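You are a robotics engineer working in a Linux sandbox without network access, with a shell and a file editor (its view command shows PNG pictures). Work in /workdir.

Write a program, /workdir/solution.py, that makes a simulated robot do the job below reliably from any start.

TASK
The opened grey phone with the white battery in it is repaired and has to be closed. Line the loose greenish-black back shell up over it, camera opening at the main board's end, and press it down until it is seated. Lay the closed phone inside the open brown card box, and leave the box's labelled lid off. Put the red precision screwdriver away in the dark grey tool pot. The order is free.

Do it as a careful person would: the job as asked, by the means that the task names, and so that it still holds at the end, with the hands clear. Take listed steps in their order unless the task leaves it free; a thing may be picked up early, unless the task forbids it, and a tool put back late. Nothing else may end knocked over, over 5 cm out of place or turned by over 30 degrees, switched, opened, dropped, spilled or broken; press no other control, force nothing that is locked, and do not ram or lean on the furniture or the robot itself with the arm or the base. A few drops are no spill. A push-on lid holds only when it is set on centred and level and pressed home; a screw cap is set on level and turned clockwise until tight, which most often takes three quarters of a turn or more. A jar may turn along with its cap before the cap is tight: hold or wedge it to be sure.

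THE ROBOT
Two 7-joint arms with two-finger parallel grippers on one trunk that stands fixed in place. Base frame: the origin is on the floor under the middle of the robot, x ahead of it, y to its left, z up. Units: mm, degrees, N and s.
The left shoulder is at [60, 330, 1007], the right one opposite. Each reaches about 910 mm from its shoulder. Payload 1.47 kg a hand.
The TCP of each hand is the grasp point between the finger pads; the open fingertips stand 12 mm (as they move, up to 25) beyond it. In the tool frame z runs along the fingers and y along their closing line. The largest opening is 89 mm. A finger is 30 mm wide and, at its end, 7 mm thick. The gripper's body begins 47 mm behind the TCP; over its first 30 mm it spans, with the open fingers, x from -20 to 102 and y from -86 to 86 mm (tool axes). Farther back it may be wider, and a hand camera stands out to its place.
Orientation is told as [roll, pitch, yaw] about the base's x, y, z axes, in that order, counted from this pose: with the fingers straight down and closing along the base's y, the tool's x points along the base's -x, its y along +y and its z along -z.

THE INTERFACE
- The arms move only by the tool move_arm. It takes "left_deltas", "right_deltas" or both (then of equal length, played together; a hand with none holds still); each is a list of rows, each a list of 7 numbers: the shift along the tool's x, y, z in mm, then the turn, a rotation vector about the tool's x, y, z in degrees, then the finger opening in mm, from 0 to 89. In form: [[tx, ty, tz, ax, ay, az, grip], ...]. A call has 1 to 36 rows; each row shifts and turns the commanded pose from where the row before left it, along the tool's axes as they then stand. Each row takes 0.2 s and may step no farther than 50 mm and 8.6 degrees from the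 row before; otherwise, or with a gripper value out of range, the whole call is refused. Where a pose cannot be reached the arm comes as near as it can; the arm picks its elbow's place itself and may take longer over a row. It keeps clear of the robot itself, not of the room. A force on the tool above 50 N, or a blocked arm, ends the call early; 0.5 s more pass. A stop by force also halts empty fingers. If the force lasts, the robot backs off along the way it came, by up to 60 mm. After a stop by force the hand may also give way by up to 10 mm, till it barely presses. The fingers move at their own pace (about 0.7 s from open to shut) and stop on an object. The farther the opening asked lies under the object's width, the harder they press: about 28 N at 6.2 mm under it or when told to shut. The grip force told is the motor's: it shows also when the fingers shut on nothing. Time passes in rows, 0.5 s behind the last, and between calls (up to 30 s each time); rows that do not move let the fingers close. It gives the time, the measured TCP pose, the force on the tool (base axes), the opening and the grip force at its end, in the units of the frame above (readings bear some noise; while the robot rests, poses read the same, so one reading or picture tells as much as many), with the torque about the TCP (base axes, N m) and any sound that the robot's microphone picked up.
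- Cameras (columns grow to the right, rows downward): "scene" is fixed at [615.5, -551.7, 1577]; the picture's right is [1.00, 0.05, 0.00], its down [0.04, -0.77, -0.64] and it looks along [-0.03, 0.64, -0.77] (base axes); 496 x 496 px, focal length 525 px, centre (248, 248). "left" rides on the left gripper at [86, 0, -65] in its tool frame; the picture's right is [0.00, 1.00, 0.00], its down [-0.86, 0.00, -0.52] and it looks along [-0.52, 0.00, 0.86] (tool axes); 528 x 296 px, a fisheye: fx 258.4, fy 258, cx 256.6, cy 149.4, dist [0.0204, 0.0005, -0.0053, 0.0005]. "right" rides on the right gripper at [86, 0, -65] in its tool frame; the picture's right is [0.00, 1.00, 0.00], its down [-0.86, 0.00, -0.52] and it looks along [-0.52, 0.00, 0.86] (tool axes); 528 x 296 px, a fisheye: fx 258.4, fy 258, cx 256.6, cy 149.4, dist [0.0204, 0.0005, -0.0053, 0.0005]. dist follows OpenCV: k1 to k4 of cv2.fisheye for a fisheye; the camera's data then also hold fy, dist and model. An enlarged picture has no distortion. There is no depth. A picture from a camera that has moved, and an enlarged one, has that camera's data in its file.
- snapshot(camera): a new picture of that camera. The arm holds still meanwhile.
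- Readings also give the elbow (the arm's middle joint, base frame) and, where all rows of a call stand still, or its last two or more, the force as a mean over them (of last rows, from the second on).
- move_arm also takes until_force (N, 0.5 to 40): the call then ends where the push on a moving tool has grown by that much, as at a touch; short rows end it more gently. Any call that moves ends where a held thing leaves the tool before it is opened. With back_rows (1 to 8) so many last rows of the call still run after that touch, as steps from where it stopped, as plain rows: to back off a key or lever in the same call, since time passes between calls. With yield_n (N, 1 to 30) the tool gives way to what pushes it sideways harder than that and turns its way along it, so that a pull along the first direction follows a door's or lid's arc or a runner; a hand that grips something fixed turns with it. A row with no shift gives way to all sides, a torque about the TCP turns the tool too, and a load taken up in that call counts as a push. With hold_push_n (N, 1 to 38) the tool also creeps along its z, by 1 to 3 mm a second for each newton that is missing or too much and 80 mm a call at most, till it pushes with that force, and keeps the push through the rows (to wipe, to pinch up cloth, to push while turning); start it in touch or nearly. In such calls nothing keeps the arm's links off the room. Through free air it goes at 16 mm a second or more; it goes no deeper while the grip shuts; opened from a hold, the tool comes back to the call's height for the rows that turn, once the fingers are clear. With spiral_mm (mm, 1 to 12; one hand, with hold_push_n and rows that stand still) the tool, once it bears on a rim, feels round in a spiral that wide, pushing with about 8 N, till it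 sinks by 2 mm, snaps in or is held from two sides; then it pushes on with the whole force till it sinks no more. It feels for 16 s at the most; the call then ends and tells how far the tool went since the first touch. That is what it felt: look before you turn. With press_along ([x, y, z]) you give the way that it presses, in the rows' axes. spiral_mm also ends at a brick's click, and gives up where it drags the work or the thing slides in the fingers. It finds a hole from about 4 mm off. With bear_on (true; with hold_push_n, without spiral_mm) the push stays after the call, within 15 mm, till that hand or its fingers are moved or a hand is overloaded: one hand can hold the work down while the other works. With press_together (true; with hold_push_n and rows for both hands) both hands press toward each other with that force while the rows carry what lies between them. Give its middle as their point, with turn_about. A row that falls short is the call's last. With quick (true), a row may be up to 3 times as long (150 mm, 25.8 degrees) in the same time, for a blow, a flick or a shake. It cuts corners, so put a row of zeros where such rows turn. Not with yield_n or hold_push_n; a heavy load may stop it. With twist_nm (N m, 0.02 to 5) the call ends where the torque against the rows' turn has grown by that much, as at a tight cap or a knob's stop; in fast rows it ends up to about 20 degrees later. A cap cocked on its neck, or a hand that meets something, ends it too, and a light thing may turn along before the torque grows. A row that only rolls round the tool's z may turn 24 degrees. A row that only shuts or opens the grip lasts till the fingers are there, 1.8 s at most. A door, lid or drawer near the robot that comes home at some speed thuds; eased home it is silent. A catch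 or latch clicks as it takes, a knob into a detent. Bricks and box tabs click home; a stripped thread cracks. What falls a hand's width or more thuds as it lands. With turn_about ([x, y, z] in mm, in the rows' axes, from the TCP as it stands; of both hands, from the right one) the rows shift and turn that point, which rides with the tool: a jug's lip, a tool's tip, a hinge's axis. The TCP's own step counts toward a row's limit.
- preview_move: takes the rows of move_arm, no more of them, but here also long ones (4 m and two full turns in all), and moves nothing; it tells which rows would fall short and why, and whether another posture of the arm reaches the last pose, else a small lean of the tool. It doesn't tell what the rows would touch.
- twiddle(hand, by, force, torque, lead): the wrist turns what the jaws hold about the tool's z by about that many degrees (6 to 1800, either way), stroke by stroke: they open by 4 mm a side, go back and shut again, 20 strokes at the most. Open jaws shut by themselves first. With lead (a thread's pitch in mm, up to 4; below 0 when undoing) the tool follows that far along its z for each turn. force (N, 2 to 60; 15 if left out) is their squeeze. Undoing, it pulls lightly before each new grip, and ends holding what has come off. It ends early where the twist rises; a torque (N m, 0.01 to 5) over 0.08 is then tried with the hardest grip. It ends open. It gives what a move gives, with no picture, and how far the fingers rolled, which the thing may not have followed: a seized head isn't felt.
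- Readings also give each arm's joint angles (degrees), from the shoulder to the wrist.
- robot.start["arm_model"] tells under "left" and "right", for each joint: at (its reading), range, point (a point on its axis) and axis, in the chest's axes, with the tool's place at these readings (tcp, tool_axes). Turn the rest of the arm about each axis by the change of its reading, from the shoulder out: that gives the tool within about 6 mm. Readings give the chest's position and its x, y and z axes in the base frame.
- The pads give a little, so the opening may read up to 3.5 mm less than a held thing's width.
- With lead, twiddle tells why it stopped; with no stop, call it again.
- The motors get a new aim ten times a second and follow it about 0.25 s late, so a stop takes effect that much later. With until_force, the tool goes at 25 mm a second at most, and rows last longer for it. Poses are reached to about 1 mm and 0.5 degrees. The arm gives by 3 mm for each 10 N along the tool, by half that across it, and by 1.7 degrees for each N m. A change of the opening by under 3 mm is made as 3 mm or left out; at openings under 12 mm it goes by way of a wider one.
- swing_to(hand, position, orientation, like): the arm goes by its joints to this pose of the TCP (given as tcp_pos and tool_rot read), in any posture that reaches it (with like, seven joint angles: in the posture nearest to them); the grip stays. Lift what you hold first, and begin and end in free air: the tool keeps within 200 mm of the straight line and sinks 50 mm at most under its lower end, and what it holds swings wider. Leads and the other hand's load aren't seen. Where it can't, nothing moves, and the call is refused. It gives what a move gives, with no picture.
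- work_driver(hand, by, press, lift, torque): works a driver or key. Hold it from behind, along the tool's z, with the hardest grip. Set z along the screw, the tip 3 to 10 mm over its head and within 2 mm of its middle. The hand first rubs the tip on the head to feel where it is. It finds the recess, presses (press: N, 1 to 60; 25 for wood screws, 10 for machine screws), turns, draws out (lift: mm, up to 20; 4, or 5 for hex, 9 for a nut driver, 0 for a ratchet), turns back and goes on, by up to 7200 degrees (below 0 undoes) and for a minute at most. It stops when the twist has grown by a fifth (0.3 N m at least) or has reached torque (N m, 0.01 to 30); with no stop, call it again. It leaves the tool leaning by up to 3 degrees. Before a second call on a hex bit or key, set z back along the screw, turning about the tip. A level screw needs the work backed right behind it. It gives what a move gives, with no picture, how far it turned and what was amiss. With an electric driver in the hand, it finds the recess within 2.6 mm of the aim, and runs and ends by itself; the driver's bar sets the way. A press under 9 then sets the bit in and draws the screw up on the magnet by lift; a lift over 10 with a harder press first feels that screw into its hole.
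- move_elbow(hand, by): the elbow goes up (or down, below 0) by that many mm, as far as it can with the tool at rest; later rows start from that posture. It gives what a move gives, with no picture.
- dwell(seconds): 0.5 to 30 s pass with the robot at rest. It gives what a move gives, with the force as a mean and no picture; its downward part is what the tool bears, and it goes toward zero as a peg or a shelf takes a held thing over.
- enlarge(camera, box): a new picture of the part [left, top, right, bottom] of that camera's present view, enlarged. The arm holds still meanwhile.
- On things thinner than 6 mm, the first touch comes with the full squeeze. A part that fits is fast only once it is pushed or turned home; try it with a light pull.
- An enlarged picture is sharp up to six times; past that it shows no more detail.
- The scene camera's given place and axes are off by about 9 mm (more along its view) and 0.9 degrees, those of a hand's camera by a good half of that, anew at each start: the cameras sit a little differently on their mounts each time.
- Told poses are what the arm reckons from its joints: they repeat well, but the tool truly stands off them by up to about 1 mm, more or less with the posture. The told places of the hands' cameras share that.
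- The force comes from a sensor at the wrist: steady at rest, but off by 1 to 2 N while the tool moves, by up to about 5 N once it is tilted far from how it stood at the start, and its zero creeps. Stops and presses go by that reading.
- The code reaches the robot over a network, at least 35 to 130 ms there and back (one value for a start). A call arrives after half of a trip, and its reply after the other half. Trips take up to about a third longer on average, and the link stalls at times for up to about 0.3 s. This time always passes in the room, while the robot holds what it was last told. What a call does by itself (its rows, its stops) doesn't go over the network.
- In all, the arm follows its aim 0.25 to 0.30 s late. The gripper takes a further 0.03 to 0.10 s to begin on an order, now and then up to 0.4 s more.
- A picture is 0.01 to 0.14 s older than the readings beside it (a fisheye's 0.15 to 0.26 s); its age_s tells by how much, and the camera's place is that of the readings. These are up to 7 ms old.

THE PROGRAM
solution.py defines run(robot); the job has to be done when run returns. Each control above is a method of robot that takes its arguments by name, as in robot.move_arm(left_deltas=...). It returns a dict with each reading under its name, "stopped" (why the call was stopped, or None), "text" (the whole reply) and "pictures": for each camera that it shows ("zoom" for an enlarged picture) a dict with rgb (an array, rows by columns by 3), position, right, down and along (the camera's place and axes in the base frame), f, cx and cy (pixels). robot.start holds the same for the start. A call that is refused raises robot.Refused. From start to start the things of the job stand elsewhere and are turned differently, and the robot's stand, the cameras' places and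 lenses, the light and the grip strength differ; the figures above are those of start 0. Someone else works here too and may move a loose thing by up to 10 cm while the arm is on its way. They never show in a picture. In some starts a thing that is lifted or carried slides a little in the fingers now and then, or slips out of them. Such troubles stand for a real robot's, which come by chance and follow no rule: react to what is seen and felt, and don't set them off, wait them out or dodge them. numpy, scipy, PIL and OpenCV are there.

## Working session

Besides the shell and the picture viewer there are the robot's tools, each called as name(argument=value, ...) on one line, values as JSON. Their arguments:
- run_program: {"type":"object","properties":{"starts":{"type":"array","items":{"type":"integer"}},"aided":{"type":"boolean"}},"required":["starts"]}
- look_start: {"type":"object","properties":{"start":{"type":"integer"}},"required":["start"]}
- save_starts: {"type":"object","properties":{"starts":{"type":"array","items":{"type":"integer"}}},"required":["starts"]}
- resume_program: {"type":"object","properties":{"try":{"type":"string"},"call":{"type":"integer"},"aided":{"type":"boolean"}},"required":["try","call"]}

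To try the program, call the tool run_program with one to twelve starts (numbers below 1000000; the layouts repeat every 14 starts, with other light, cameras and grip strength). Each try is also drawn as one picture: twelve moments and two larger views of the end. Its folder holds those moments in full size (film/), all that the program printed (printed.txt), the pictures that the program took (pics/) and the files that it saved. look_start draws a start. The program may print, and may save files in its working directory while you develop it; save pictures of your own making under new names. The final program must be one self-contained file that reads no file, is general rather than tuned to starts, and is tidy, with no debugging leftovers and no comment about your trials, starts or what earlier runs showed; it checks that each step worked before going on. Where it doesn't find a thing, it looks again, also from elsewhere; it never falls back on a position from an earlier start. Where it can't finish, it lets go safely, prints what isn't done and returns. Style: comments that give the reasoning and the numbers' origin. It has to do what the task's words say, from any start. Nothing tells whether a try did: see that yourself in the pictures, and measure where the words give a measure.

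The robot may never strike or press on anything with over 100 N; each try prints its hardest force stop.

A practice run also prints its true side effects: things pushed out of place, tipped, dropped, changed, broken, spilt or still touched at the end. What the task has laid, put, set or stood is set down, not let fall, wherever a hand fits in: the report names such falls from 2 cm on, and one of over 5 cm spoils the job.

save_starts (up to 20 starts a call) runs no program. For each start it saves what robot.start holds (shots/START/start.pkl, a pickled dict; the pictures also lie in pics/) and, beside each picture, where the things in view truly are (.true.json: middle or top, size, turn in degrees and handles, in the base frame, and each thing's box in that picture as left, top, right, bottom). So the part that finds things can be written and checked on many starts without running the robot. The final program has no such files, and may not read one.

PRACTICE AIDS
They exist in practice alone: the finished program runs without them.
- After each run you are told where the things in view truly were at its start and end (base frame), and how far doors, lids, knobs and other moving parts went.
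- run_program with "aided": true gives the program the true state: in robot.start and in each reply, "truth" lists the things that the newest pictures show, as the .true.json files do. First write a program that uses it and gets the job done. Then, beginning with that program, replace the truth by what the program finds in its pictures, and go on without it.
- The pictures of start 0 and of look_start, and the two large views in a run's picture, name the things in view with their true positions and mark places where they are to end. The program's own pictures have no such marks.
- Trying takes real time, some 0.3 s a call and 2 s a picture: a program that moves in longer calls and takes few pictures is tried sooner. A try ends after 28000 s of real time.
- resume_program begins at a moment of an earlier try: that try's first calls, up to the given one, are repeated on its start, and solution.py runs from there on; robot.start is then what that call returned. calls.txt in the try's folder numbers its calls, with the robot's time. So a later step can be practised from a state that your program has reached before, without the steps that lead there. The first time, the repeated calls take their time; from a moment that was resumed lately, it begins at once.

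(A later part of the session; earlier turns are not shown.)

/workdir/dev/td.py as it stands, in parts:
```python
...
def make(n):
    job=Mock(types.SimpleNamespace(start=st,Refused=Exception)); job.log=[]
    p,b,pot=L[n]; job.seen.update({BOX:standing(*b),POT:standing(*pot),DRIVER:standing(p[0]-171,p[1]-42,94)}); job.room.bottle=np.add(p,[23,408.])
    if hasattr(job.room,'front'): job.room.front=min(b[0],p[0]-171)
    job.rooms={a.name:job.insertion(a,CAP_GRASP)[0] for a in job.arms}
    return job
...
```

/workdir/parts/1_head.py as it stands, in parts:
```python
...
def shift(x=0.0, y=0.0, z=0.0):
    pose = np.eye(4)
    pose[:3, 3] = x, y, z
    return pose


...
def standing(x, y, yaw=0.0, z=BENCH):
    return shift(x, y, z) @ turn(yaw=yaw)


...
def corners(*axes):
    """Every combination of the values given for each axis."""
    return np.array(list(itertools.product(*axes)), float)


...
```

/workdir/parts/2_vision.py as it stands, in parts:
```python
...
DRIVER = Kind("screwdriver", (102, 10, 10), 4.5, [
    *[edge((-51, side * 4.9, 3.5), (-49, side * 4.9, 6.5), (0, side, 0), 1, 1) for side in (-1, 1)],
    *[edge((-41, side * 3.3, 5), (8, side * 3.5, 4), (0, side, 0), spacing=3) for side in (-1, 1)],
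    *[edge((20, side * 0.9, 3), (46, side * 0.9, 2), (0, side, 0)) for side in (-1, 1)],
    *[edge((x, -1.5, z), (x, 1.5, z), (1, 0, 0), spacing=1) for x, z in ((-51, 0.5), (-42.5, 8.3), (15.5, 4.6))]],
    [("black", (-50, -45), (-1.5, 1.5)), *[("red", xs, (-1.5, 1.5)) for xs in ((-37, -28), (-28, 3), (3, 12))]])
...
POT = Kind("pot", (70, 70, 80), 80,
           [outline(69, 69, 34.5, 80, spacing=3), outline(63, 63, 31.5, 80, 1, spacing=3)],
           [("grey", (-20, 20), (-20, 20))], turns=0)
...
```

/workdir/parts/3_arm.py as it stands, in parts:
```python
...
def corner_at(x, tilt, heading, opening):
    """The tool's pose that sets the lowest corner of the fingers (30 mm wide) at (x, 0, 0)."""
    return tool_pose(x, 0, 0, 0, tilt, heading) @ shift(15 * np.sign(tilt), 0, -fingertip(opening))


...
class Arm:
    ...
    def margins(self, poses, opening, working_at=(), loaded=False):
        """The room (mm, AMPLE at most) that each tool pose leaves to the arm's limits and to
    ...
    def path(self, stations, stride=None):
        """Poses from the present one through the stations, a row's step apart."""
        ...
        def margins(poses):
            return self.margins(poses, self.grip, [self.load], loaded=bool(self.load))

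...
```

run_program(starts=[84,85,86,87,91,92,93,94], aided=true)

```text
start 84: the program ran to its end; ended at 460 s after 218 calls; force stops 0; side effects: none; picture: runs/027_start84/film.png
truly, at the start (base frame, mm): opened grey phone middle [765.0, -129.0, 753.0], turned -90.0 degrees; brown card job box top [511.0, 153.0, 752.0], turned 84.0 degrees; red precision screwdriver middle [594.0, -171.0, 754.0], turned 0.0 degrees; grey tool pot middle [874.0, 151.0, 790.0], turned 39.0 degrees; black back shell middle [640.0, -270.0, 754.0], turned -90.0 degrees; brown card job box middle [511.0, 153.0, 767.0], turned 84.0 degrees; loudspeaker module middle [701.0, -149.0, 755.0], turned -90.0 degrees
truly, at the end (base frame, mm): opened grey phone middle [511.0, 142.0, 757.0], turned -7.0 degrees; brown card job box top [511.0, 152.0, 752.0], turned 84.0 degrees; red precision screwdriver middle [874.0, 145.0, 796.0], turned -87.0 degrees; grey tool pot middle [874.0, 151.0, 790.0], turned 39.0 degrees; brown card job box lid middle [580.0, 400.0, 758.0], turned -90.0 degrees; blue bottle cap middle [788.0, 279.0, 1061.0], turned -50.0 degrees
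truly, parts that move: grey phone power key slides from 0 (shut) to 1 (open) mm: -0 at the start, -0 to -0 on the way, -0 at the end; black phone power key slides from 0 (shut) to 1 (open) mm: -0 at the start, -0 to -0 on the way, -0 at the end; clear swing hood turns from 0 (shut) to 72 (open) degrees: -0 at the start, -0 to -0 on the way, -0 at the end; watch bracelet end turns from 0 (shut) to 100 (open) degrees: -0 at the start, -0 to -0 on the way, -0 at the end
Done: close the phone. Trouble (lay the closed phone in the box): the closed phone has left the fingers. Done: lay the closed phone in the box. Trouble (put the screwdriver in the pot): the screwdriver has left the fingers. Trouble (put the screwdriver in the pot): the screwdriver has left the fingers. Trouble (put the screwdriver in the pot): the screwdriver has left the fingers. Done: put the screwdriver in the pot. | 55 pics 955 s real

start 85: the program ran to its end; ended at 397 s after 178 calls; force stops 0; side effects: none; picture: runs/027_start85/film.png
truly, at the start (base frame, mm): opened grey phone middle [815.0, -29.0, 753.0], turned -90.0 degrees; brown card job box top [671.0, 194.0, 752.0], turned 76.0 degrees; red precision screwdriver middle [644.0, -71.0, 754.0], turned 0.0 degrees; grey tool pot middle [845.0, 226.0, 790.0], turned -53.0 degrees
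truly, at the end (base frame, mm): opened grey phone middle [672.0, 196.0, 757.0], turned -14.0 degrees; brown card job box top [671.0, 193.0, 752.0], turned 76.0 degrees; red precision screwdriver middle [819.0, 202.0, 754.0], turned 45.0 degrees; grey tool pot middle [848.0, 226.0, 790.0], turned -52.0 degrees; brown card job box lid middle [630.0, 500.0, 758.0], turned -90.0 degrees; blue bottle cap middle [838.0, 379.0, 1061.0], turned -50.0 degrees
truly, parts that move: grey phone power key slides from 0 (shut) to 1 (open) mm: -0 at the start, -0 to -0 on the way, -0 at the end; black phone power key slides from 0 (shut) to 1 (open) mm: -0 at the start, -0 to -0 on the way, -0 at the end; clear swing hood turns from 0 (shut) to 72 (open) degrees: -0 at the start, -0 to -0 on the way, -0 at the end
Done: close the phone. Done: lay the closed phone in the box. Trouble (put the screwdriver in the pot): let go for practice. Trouble (put the screwdriver in the pot): no hand can move the screwdriver to where it can Trouble (put the screwdriver in the pot): no hand can move the screwdriver to where it can Trouble (put the screwdriver in the pot): no hand can move the screwdriver to where it can Trouble (put the screwdriver in the pot): no hand can move the screwdriver to where it can Trouble (put the screwdriver in the pot): no hand can move the screwdriver to where it can Trouble (put the screwdriver in the pot): no hand can move the screwdriver to where it can Trouble (put the screwdriver in the pot): no hand can move the screwdriver to where it can Trouble (put the screwdriver in the pot): no hand can move the screwdriver to where it can Trouble (put the screwdriver in the pot): no hand can move the screwdriver to where it can Not done, or not seen to be done: put the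 screwdriver in the pot. | 46 pics 811 s real

start 86: the program ran to its end; ended at 372 s after 172 calls; force stops 0; side effects: none; picture: runs/027_start86/film.png
truly, at the start (base frame, mm): opened grey phone middle [815.0, -79.0, 753.0], turned -90.0 degrees; brown card job box top [534.0, -79.0, 752.0], turned -81.0 degrees; red precision screwdriver middle [644.0, -121.0, 754.0], turned 0.0 degrees; grey tool pot middle [853.0, 157.0, 790.0], turned -126.0 degrees; brown card job box middle [534.0, -79.0, 767.0], turned -81.0 degrees; black back shell middle [690.0, -220.0, 754.0], turned -90.0 degrees
truly, at the end (base frame, mm): opened grey phone middle [534.0, -76.0, 757.0], turned 8.0 degrees; brown card job box top [535.0, -79.0, 752.0], turned -80.0 degrees; red precision screwdriver middle [838.0, 84.0, 754.0], turned -86.0 degrees; grey tool pot middle [853.0, 157.0, 790.0], turned -126.0 degrees; brown card job box lid middle [630.0, 450.0, 758.0], turned -90.0 degrees; blue bottle cap middle [838.0, 329.0, 1061.0], turned -50.0 degrees
truly, parts that move: grey phone power key slides from 0 (shut) to 1 (open) mm: -0 at the start, -0 to -0 on the way, -0 at the end; black phone power key slides from 0 (shut) to 1 (open) mm: -0 at the start, -0 to -0 on the way, -0 at the end; clear swing hood turns from 0 (shut) to 72 (open) degrees: -0 at the start, -0 to -0 on the way, -0 at the end
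Done: close the phone. Done: lay the closed phone in the box. Trouble (put the screwdriver in the pot): let go for practice. Trouble (put the screwdriver in the pot): no hand can move the screwdriver to where it can Trouble (put the screwdriver in the pot): no hand can move the screwdriver to where it can Trouble (put the screwdriver in the pot): no hand can move the screwdriver to where it can Trouble (put the screwdriver in the pot): no hand can move the screwdriver to where it can Trouble (put the screwdriver in the pot): no hand can move the screwdriver to where it can Trouble (put the screwdriver in the pot): no hand can move the screwdriver to where it can Trouble (put the screwdriver in the pot): no hand can move the screwdriver to where it can Trouble (put the screwdriver in the pot): no hand can move the screwdriver to where it can Trouble (put the screwdriver in the pot): no hand can move the screwdriver to where it can Not done, or not seen to be done: put the screwdriver in the pot. | 44 pics 799 s real

start 87: the program ran to its end; ended at 384 s after 179 calls; force stops 0; side effects: none; picture: runs/027_start87/film.png
truly, at the start (base frame, mm): opened grey phone middle [765.0, -79.0, 753.0], turned -90.0 degrees; brown card job box top [609.0, 73.0, 752.0], turned -136.0 degrees; red precision screwdriver middle [594.0, -121.0, 754.0], turned 0.0 degrees; grey tool pot middle [869.0, 178.0, 790.0], turned 83.0 degrees; brown card job box middle [609.0, 73.0, 767.0], turned -136.0 degrees; blue bottle cap middle [788.0, 329.0, 1061.0], turned -50.0 degrees; large water bottle middle [788.0, 329.0, 907.0], turned -50.0 degrees
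truly, at the end (base frame, mm): opened grey phone middle [611.0, 75.0, 757.0], turned -46.0 degrees; brown card job box top [608.0, 74.0, 752.0], turned -136.0 degrees; red precision screwdriver middle [835.0, 158.0, 754.0], turned -159.0 degrees; grey tool pot middle [871.0, 178.0, 790.0], turned 84.0 degrees; brown card job box lid middle [580.0, 450.0, 758.0], turned -90.0 degrees; blue bottle cap middle [788.0, 329.0, 1061.0], turned -50.0 degrees; large water bottle middle [788.0, 329.0, 907.0], turned -50.0 degrees
truly, parts that move: grey phone power key slides from 0 (shut) to 1 (open) mm: -0 at the start, -0 to -0 on the way, -0 at the end; black phone power key slides from 0 (shut) to 1 (open) mm: -0 at the start, -0 to -0 on the way, -0 at the end; watch bracelet end turns from 0 (shut) to 100 (open) degrees: -0 at the start, -0 to -0 on the way, -0 at the end; clear swing hood turns from 0 (shut) to 72 (open) degrees: -0 at the start, -0 to -0 on the way, -0 at the end
Done: close the phone. Done: lay the closed phone in the box. Trouble (put the screwdriver in the pot): let go for practice. Trouble (put the screwdriver in the pot): no hand can move the screwdriver to where it can Trouble (put the screwdriver in the pot): no hand can move the screwdriver to where it can Trouble (put the screwdriver in the pot): no hand can move the screwdriver to where it can Trouble (put the screwdriver in the pot): no hand can move the screwdriver to where it can Trouble (put the screwdriver in the pot): no hand can move the screwdriver to where it can Trouble (put the screwdriver in the pot): no hand can move the screwdriver to where it can Trouble (put the screwdriver in the pot): no hand can move the screwdriver to where it can Trouble (put the screwdriver in the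 pot): no hand can move the screwdriver to where it can Trouble (put the screwdriver in the pot): no hand can move the screwdriver to where it can Not done, or not seen to be done: put the screwdriver in the pot. | 46 pics 808 s real

start 91: the program ran to its end; ended at 304 s after 147 calls; force stops 0; side effects: none; picture: runs/027_start91/film.png
truly, at the start (base frame, mm): opened grey phone middle [765.0, -129.0, 753.0], turned -90.0 degrees; brown card job box top [555.0, 185.0, 752.0], turned -96.0 degrees; red precision screwdriver middle [594.0, -171.0, 754.0], turned 0.0 degrees; grey tool pot middle [822.0, 124.0, 790.0], turned 20.0 degrees; brown card job box middle [555.0, 185.0, 767.0], turned -96.0 degrees
truly, at the end (base frame, mm): opened grey phone middle [557.0, 188.0, 757.0], turned -5.0 degrees; brown card job box top [556.0, 184.0, 752.0], turned -96.0 degrees; red precision screwdriver middle [811.0, 149.0, 796.0], turned -10.0 degrees; grey tool pot middle [815.0, 147.0, 790.0], turned 13.0 degrees; brown card job box lid middle [580.0, 400.0, 758.0], turned -90.0 degrees; blue bottle cap middle [788.0, 279.0, 1061.0], turned -50.0 degrees; black main board middle [562.0, 237.0, 759.0], turned -5.0 degrees
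truly, parts that move: grey phone power key slides from 0 (shut) to 1 (open) mm: -0 at the start, -0 to -0 on the way, -0 at the end; black phone power key slides from 0 (shut) to 1 (open) mm: -0 at the start, -0 to -0 on the way, -0 at the end; clear swing hood turns from 0 (shut) to 72 (open) degrees: -0 at the start, -0 to -0 on the way, -0 at the end; watch bracelet end turns from 0 (shut) to 100 (open) degrees: -0 at the start, -0 to -0 on the way, -0 at the end
Done: close the phone. Done: lay the closed phone in the box. Trouble (put the screwdriver in the pot): let go for practice. Done: put the screwdriver in the pot. | 39 pics 666 s real

start 92: the program ran to its end; ended at 474 s after 196 calls; force stops 0; side effects: none; picture: runs/027_start92/film.png
truly, at the start (base frame, mm): opened grey phone middle [765.0, -79.0, 753.0], turned -90.0 degrees; brown card job box top [548.0, 266.0, 752.0], turned 1.0 degrees; red precision screwdriver middle [594.0, -121.0, 754.0], turned 0.0 degrees; grey tool pot middle [905.0, 324.0, 790.0], turned -13.0 degrees; black back shell middle [640.0, -220.0, 754.0], turned -90.0 degrees; brown card job box middle [548.0, 266.0, 767.0], turned 1.0 degrees; loudspeaker module middle [701.0, -99.0, 755.0], turned -90.0 degrees
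truly, at the end (base frame, mm): opened grey phone middle [551.0, 267.0, 757.0], turned -88.0 degrees; brown card job box top [547.0, 267.0, 752.0], turned 0.0 degrees; red precision screwdriver middle [905.0, 321.0, 796.0], turned -30.0 degrees; grey tool pot middle [905.0, 323.0, 790.0], turned -13.0 degrees; brown card job box lid middle [580.0, 450.0, 758.0], turned -90.0 degrees; blue bottle cap middle [788.0, 329.0, 1061.0], turned -50.0 degrees; white phone battery middle [537.0, 266.0, 759.0], turned -88.0 degrees; black back shell middle [551.0, 267.0, 759.0], turned -88.0 degrees; brown card job box middle [547.0, 267.0, 767.0], turned 0.0 degrees; black main board middle [601.0, 268.0, 759.0], turned -88.0 degrees; large water bottle middle [788.0, 329.0, 907.0], turned -50.0 degrees
truly, parts that move: grey phone power key slides from 0 (shut) to 1 (open) mm: -0 at the start, -0 to -0 on the way, -0 at the end; black phone power key slides from 0 (shut) to 1 (open) mm: -0 at the start, -0 to -0 on the way, -0 at the end; watch bracelet end turns from 0 (shut) to 100 (open) degrees: -0 at the start, -0 to -0 on the way, -0 at the end; clear swing hood turns from 0 (shut) to 72 (open) degrees: -0 at the start, -0 to -0 on the way, -0 at the end
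Done: close the phone. Done: lay the closed phone in the box. Trouble (put the screwdriver in the pot): let go for practice. Trouble (put the screwdriver in the pot): the left arm fell short. Trouble (put the screwdriver in the pot): the left hand has no clear way. Done: put the screwdriver in the pot. | 51 pics 1048 s real

start 93: the program ran to its end; ended at 401 s after 182 calls; force stops 0; side effects: none; picture: runs/027_start93/film.png
truly, at the start (base frame, mm): opened grey phone middle [815.0, -79.0, 753.0], turned -90.0 degrees; brown card job box top [685.0, 171.0, 752.0], turned 78.0 degrees; red precision screwdriver middle [644.0, -121.0, 754.0], turned 0.0 degrees; grey tool pot middle [918.0, 175.0, 790.0], turned -92.0 degrees; brown card job box middle [685.0, 171.0, 767.0], turned 78.0 degrees; blue bottle cap middle [838.0, 329.0, 1061.0], turned -50.0 degrees; brown card job box lid middle [630.0, 450.0, 758.0], turned -90.0 degrees
truly, at the end (base frame, mm): brown card job box top [685.0, 170.0, 752.0], turned 78.0 degrees; red precision screwdriver middle [890.0, 149.0, 754.0], turned 52.0 degrees; grey tool pot middle [919.0, 175.0, 790.0], turned -92.0 degrees; brown card job box lid middle [630.0, 450.0, 758.0], turned -90.0 degrees; blue bottle cap middle [838.0, 329.0, 1061.0], turned -50.0 degrees
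truly, parts that move: grey phone power key slides from 0 (shut) to 1 (open) mm: -0 at the start, -0 to -0 on the way, -0 at the end; black phone power key slides from 0 (shut) to 1 (open) mm: -0 at the start, -0 to -0 on the way, -0 at the end; watch bracelet end turns from 0 (shut) to 100 (open) degrees: -0 at the start, -0 to -0 on the way, -0 at the end; clear swing hood turns from 0 (shut) to 72 (open) degrees: -0 at the start, -0 to -0 on the way, -0 at the end
Done: close the phone. Done: lay the closed phone in the box. Trouble (put the screwdriver in the pot): let go for practice. Trouble (put the screwdriver in the pot): no hand can move the screwdriver to where it can Trouble (put the screwdriver in the pot): no hand can move the screwdriver to where it can Trouble (put the screwdriver in the pot): no hand can move the screwdriver to where it can Trouble (put the screwdriver in the pot): no hand can move the screwdriver to where it can Trouble (put the screwdriver in the pot): no hand can move the screwdriver to where it can Trouble (put the screwdriver in the pot): no hand can move the screwdriver to where it can Trouble (put the screwdriver in the pot): no hand can move the screwdriver to where it can Trouble (put the screwdriver in the pot): no hand can move the screwdriver to where it can Trouble (put the screwdriver in the pot): no hand can move the screwdriver to where it can Not done, or not seen to be done: put the screwdriver in the pot. | 46 pics 831 s real

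start 94: the program ran to its end; ended at 337 s after 158 calls; force stops 0; side effects: none; picture: runs/027_start94/film.png
truly, at the start (base frame, mm): opened grey phone middle [765.0, -79.0, 753.0], turned -90.0 degrees; brown card job box top [635.0, 72.0, 752.0], turned 41.0 degrees; red precision screwdriver middle [594.0, -121.0, 754.0], turned 0.0 degrees; grey tool pot middle [903.0, 297.0, 790.0], turned 76.0 degrees; blue bottle cap middle [788.0, 329.0, 1061.0], turned -50.0 degrees; brown card job box middle [635.0, 72.0, 767.0], turned 41.0 degrees; black back shell middle [640.0, -220.0, 754.0], turned -90.0 degrees; large water bottle middle [788.0, 329.0, 907.0], turned -50.0 degrees
truly, at the end (base frame, mm): opened grey phone middle [637.0, 76.0, 757.0], turned -49.0 degrees; brown card job box top [634.0, 72.0, 752.0], turned 41.0 degrees; red precision screwdriver middle [907.0, 292.0, 796.0], turned -142.0 degrees; grey tool pot middle [906.0, 291.0, 790.0], turned 77.0 degrees; brown card job box lid middle [580.0, 450.0, 758.0], turned -90.0 degrees; blue bottle cap middle [788.0, 329.0, 1061.0], turned -50.0 degrees; large water bottle middle [788.0, 329.0, 907.0], turned -50.0 degrees
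truly, parts that move: grey phone power key slides from 0 (shut) to 1 (open) mm: -0 at the start, -0 to -0 on the way, -0 at the end; black phone power key slides from 0 (shut) to 1 (open) mm: -0 at the start, -0 to -0 on the way, -0 at the end; watch bracelet end turns from 0 (shut) to 100 (open) degrees: -0 at the start, -0 to -0 on the way, -0 at the end; clear swing hood turns from 0 (shut) to 72 (open) degrees: -0 at the start, -0 to -0 on the way, -0 at the end
Done: close the phone. Done: lay the closed phone in the box. Trouble (put the screwdriver in the pot): let go for practice. Done: put the screwdriver in the pot. | 35 pics 732 s real
```

```bash
cd /workdir; for s in 91 92 94; do echo == $s; sed -n '/DROPPED/,$p' runs/027_start$s/log.txt | grep -v -E "find (pot|box)|judge pot|travel . \[ (420|560|640|500)\.|swing|joints" | cut -c1-150 | head -$([ $s = 92 ] && echo 32 || echo 16); done; cat > /tmp/t6.py <<'E'
import sys; sys.path.insert(0,'/workdir/dev')
from td import *
C={1:((819,202,139),(848,226)),2:((838,84,8),(853,157)),3:((835,158,-65),(871,178)),9:((890,149,146),(919,175))}
for n,(d,pot) in C.items():
    job=make(n); job.seen[POT]=standing(*pot); job.seen[DRIVER]=standing(*d)
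    for name,xs,sk in (('handle',(-40,-30,-15,0,10),54),('handle72',(-40,-30,-15,0,10),72),('blade',(25,35,44),54),('blade72',(25,35,44),72)):
        P=corners(xs,(15,31,42,53,60),[s+h for s in range(-sk,sk+1,9) for h in (0,180)]); T=job.seen[DRIVER]@np.array([corner_at(*p,7) for p in P]); o=[]
        for w in (24,40,57):
            m=np.max([a.margins(T,w,[DRIVER]) for a in job.arms],0); o.append('w%d %.0f %s'%(w,m.max(),P[m.argmax()].astype(int).tolist()))
        m=np.max([np.minimum(a.margins(T,40,[DRIVER]),a.margins(shift(z=45)@T,89,[DRIVER])) for a in job.arms],0)
        print(n,name,' | '.join(o),'| hover %.0f'%m.max())
E
cd dev; OMP_NUM_THREADS=1 python3 /tmp/t6.py
```

```text
== 91
193 DROPPED at [726.  65. 945.]
Trouble (put the screwdriver in the pot): let go for practice.
202  v25 find screwdriver 0.79 c0.47 (780.6 72.7 749.7 y-176.2 t0)  T[782, 69, 754] y97.0 t88 z[745.0, 762.0]
213  v26 find screwdriver 0.72 c0.59 (783.0 68.2 750.0 y-175.3 t0)  T[782, 69, 754] y97.0 t88 z[745.0, 762.0]
213 GRASP tilt 42 heading -144 x 6 room 14
213 PICK screwdriver right
213  #105 travel r [770.  69. 823.  -0.  42.  40.] n 11 m 15 top 1075 
225  v27 judge screwdriver 0.56 c0.42 (810.2 72.8 749.9 y7.1 t0)  T[782, 69, 754] y97.0 t88 z[745.0, 762.0]
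225  v27 judge screwdriver 0.01 c0.01 (812.0 81.2 749.5 y6.4 t0)  T[782, 69, 754] y97.0 t88 z[745.0, 762.0]
225  v27 judge screwdriver 0.05 c0.12 (789.3 71.6 750.2 y-173.4 t0)  T[782, 69, 754] y97.0 t88 z[745.0, 762.0]
225  v27 judge screwdriver 0.55 c0.35 (815.3 70.3 749.5 y2.8 t0)  T[782, 69, 754] y97.0 t88 z[745.0, 762.0]
225  v27 judge screwdriver 0.01 c0.01 (808.9 80.6 749.1 y2.5 t0)  T[782, 69, 754] y97.0 t88 z[745.0, 762.0]
225  v27 judge screwdriver 0.56 c0.42 (810.2 72.8 749.9 y7.1 t0)  T[782, 69, 754] y97.0 t88 z[745.0, 762.0]
225  v27 judge screwdriver 0.84 c0.98 (781.7 68.6 750.3 y-176.9 t0)  T[782, 69, 754] y97.0 t88 z[745.0, 762.0]
225  v27 judge screwdriver 0.01 c0.01 (797.8 79.6 750.0 y1.5 t0)  T[782, 69, 754] y97.0 t88 z[745.0, 762.0]
225  v27 judge screwdriver 0.53 c0.50 (800.3 70.4 749.6 y3.3 t0)  T[782, 69, 754] y97.0 t88 z[745.0, 762.0]
== 92
224 DROPPED at [819. 180. 941.]
Trouble (put the screwdriver in the pot): let go for practice.
231  v29 find screwdriver 0.01 c0.00 (526.8 228.5 750.1 y-3.6 t0)  T[882, 37, 754] y16.0 t88 z[745.0, 762.0]
242  v30 find screwdriver 0.50 c0.28 (877.3 39.1 750.2 y-78.3 t0)  T[882, 37, 754] y16.0 t88 z[745.0, 762.0]
254  v31 find screwdriver 0.01 c0.01 (1017.2 70.3 750.0 y177.1 t0)  T[882, 37, 754] y16.0 t88 z[745.0, 762.0]
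267  v32 find screwdriver 0.16 c0.18 (877.4 38.2 750.0 y-77.5 t0)  T[882, 37, 754] y16.0 t88 z[745.0, 762.0]
279  v33 find screwdriver 0.29 c0.24 (877.6 37.4 749.9 y-79.2 t0)  T[882, 37, 754] y16.0 t88 z[745.0, 762.0]
288  v34 find screwdriver 0.73 c0.39 (875.1 37.8 749.7 y-80.0 t0)  T[882, 37, 754] y16.0 t88 z[745.0, 762.0]
288 GRASP tilt 53 heading 36 x -33 room 7
288 PICK screwdriver left
297  #131 travel l [862.  78. 822.  -0.  53. -44.] n 16 m 11 top 1092 
301  v35 judge screwdriver 0.00 c0.00 (875.6 38.9 749.6 y-79.4 t0)  T[882, 37, 754] y16.0 t88 z[745.0, 762.0]
301  v35 judge screwdriver 0.00 c0.00 (866.9 44.7 749.6 y-79.2 t0)  T[882, 37, 754] y16.0 t88 z[745.0, 762.0]
301  v35 judge screwdriver 0.01 c0.00 (869.1 71.3 749.6 y101.8 t0)  T[882, 37, 754] y16.0 t88 z[745.0, 762.0]
301  v35 judge screwdriver 0.01 c0.00 (880.7 47.8 749.9 y-79.3 t0)  T[882, 37, 754] y16.0 t88 z[745.0, 762.0]
301  v35 judge screwdriver 0.00 c0.00 (863.7 66.1 749.7 y101.4 t0)  T[882, 37, 754] y16.0 t88 z[745.0, 762.0]
301  v35 judge screwdriver 0.00 c0.00 (875.6 38.9 749.6 y-79.4 t0)  T[882, 37, 754] y16.0 t88 z[745.0, 762.0]
301  v35 judge screwdriver 0.73 c0.44 (882.4 40.1 750.5 y-79.0 t0)  T[882, 37, 754] y16.0 t88 z[745.0, 762.0]
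301  v35 judge screwdriver 0.00 c0.00 (868.3 30.6 749.6 y-84.1 t0)  T[882, 37, 754] y16.0 t88 z[745.0, 762.0]
301  v35 judge screwdriver 0.00 c0.00 (877.0 32.1 749.6 y-79.0 t0)  T[882, 37, 754] y16.0 t88 z[745.0, 762.0]
301  v35 judge screwdriver 0.25 c0.26 (884.3 32.0 749.6 y-77.4 t0)  T[882, 37, 754] y16.0 t88 z[745.0, 762.0]
301  v36 find screwdriver 0.16 c0.17 (882.2 38.2 749.7 y-79.2 t0)  T[882, 37, 754] y16.0 t88 z[745.0, 762.0]
301  v37 judge screwdriver 0.68 c0.70 (882.9 37.8 750.0 y-79.0 t0)  T[882, 37, 754] y16.0 t88 z[745.0, 762.0]
310   #138 touch off [ 0.5 -0.3 -0.2  0.3 -0.  -0.3] z 776.7 stopped
311  v38 fit screwdriver 0.66 (883.1 40.0 751.0 y-77.8 t0)  T[882, 37, 754] y16.0 t88 z[745.0, 762.0]
313   #141 grip 6.6 tips z 751.8 Fz 0.4
315 picked True
315  #142 travel l [ 558. -146.  802.   -0.   53.   34.] n 16 m 15 top 803 overbox 0
Trouble (put the screwdriver in the pot): the left arm fell short.
320  #144 travel l [ 558. -146.  802.   -0.   53.   34.] n 5 m 15 top 817 overbox 0
326   #147 touch off [0.1 1.1 1.  0.1 0.  0. ] z 778.2 stopped
336  v39 find screwdriver 0.84 c0.59 (698.9 -61.2 749.7 y10.6 t0)  T[700, -66, 754] y105.0 t88 z[745.0, 762.0]
== 94
225 DROPPED at [821. 205. 946.]
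Trouble (put the screwdriver in the pot): let go for practice.
232  v27 find screwdriver 0.75 c0.71 (806.3 167.1 749.9 y76.1 t0)  T[806, 167, 754] y166.0 t88 z[745.0, 762.0]
244  v28 find screwdriver 0.85 c0.80 (810.9 168.3 749.8 y75.8 t0)  T[806, 167, 754] y166.0 t88 z[745.0, 762.0]
244 GRASP tilt 42 heading -36 x -16 room 14
244 PICK screwdriver left
254  #121 travel l [803. 149. 823.  -0.  42.  40.] n 15 m 15 top 1092 
258  v29 judge screwdriver 0.89 c0.74 (806.5 166.7 749.0 y76.1 t0)  T[806, 167, 754] y166.0 t88 z[745.0, 762.0]
266   #126 touch off [-0.1  0.2 -0.7 -0.1  0.  -0.2] z 777.7 stopped
267  v30 fit screwdriver 0.94 (806.4 166.6 748.3 y76.1 t0)  T[806, 167, 754] y166.0 t88 z[745.0, 762.0]
269   #129 grip 6.8 tips z 753.6 Fz 1.8
270 picked True
270  #130 travel l [ 631. -127.  804.   -0.   42.   14.] n 13 m 10 top 804 overbox 0
278   #133 touch off [-0.   0.1  3.   0.3 -0.  -0.3] z 781.7 stopped
282 GRASP tilt 20 heading 180 x -24 room 15
282 PICK screwdriver left
1 handle w24 -1 [10, 31, 198] | w40 -1 [-30, 42, 207] | w57 -0 [10, 53, 234] | hover -1
1 handle72 w24 -1 [10, 31, 198] | w40 -1 [-30, 42, 207] | w57 1 [10, 53, 243] | hover -1
1 blade w24 4 [44, 42, 207] | w40 7 [44, 31, 216] | w57 12 [44, 31, 216] | hover 7
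1 blade72 w24 4 [44, 42, 207] | w40 7 [44, 31, 216] | w57 12 [44, 31, 216] | hover 7
2 handle w24 15 [-40, 31, -9] | w40 15 [-40, 31, 0] | w57 15 [-40, 31, -9] | hover 14
2 handle72 w24 15 [-40, 31, -9] | w40 15 [-40, 31, 0] | w57 15 [-40, 31, -9] | hover 14
2 blade w24 1 [44, 53, 0] | w40 1 [35, 53, 9] | w57 -1 [35, 42, 0] | hover -1
2 blade72 w24 1 [44, 53, 0] | w40 1 [35, 53, 9] | w57 -1 [35, 42, 0] | hover -1
3 handle w24 3 [-40, 53, 45] | w40 5 [-40, 53, 54] | w57 7 [-40, 53, 54] | hover 1
3 handle72 w24 3 [-40, 53, 45] | w40 5 [-40, 53, 54] | w57 7 [-40, 53, 54] | hover 1
3 blade w24 0 [44, 42, 45] | w40 -1 [44, 31, 45] | w57 -1 [25, 53, 45] | hover -1
3 blade72 w24 1 [44, 53, 72] | w40 -1 [44, 31, 45] | w57 -1 [25, 53, 45] | hover -1
9 handle w24 -1 [0, 42, 216] | w40 -1 [0, 42, 189] | w57 -0 [10, 42, 234] | hover -1
9 handle72 w24 -1 [10, 53, 243] | w40 -1 [10, 53, 243] | w57 1 [10, 53, 243] | hover -1
9 blade w24 9 [44, 42, 216] | w40 13 [44, 42, 216] | w57 15 [44, 42, 216] | hover 13
9 blade72 w24 9 [44, 42, 216] | w40 13 [44, 42, 216] | w57 15 [44, 42, 216] | hover 13
```

```bash
cd /workdir; ls; wc -l parts/*
```

```text
build.sh
dev
final_v5.py
parts
parts_v1
parts_v2
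parts_v3
parts_v4
parts_v5
pics
runs
shots
solution.py
start0
viz
   93 parts/1_head.py
  355 parts/2_vision.py
  260 parts/3_arm.py
  622 parts/4_job.py
 1330 total
```

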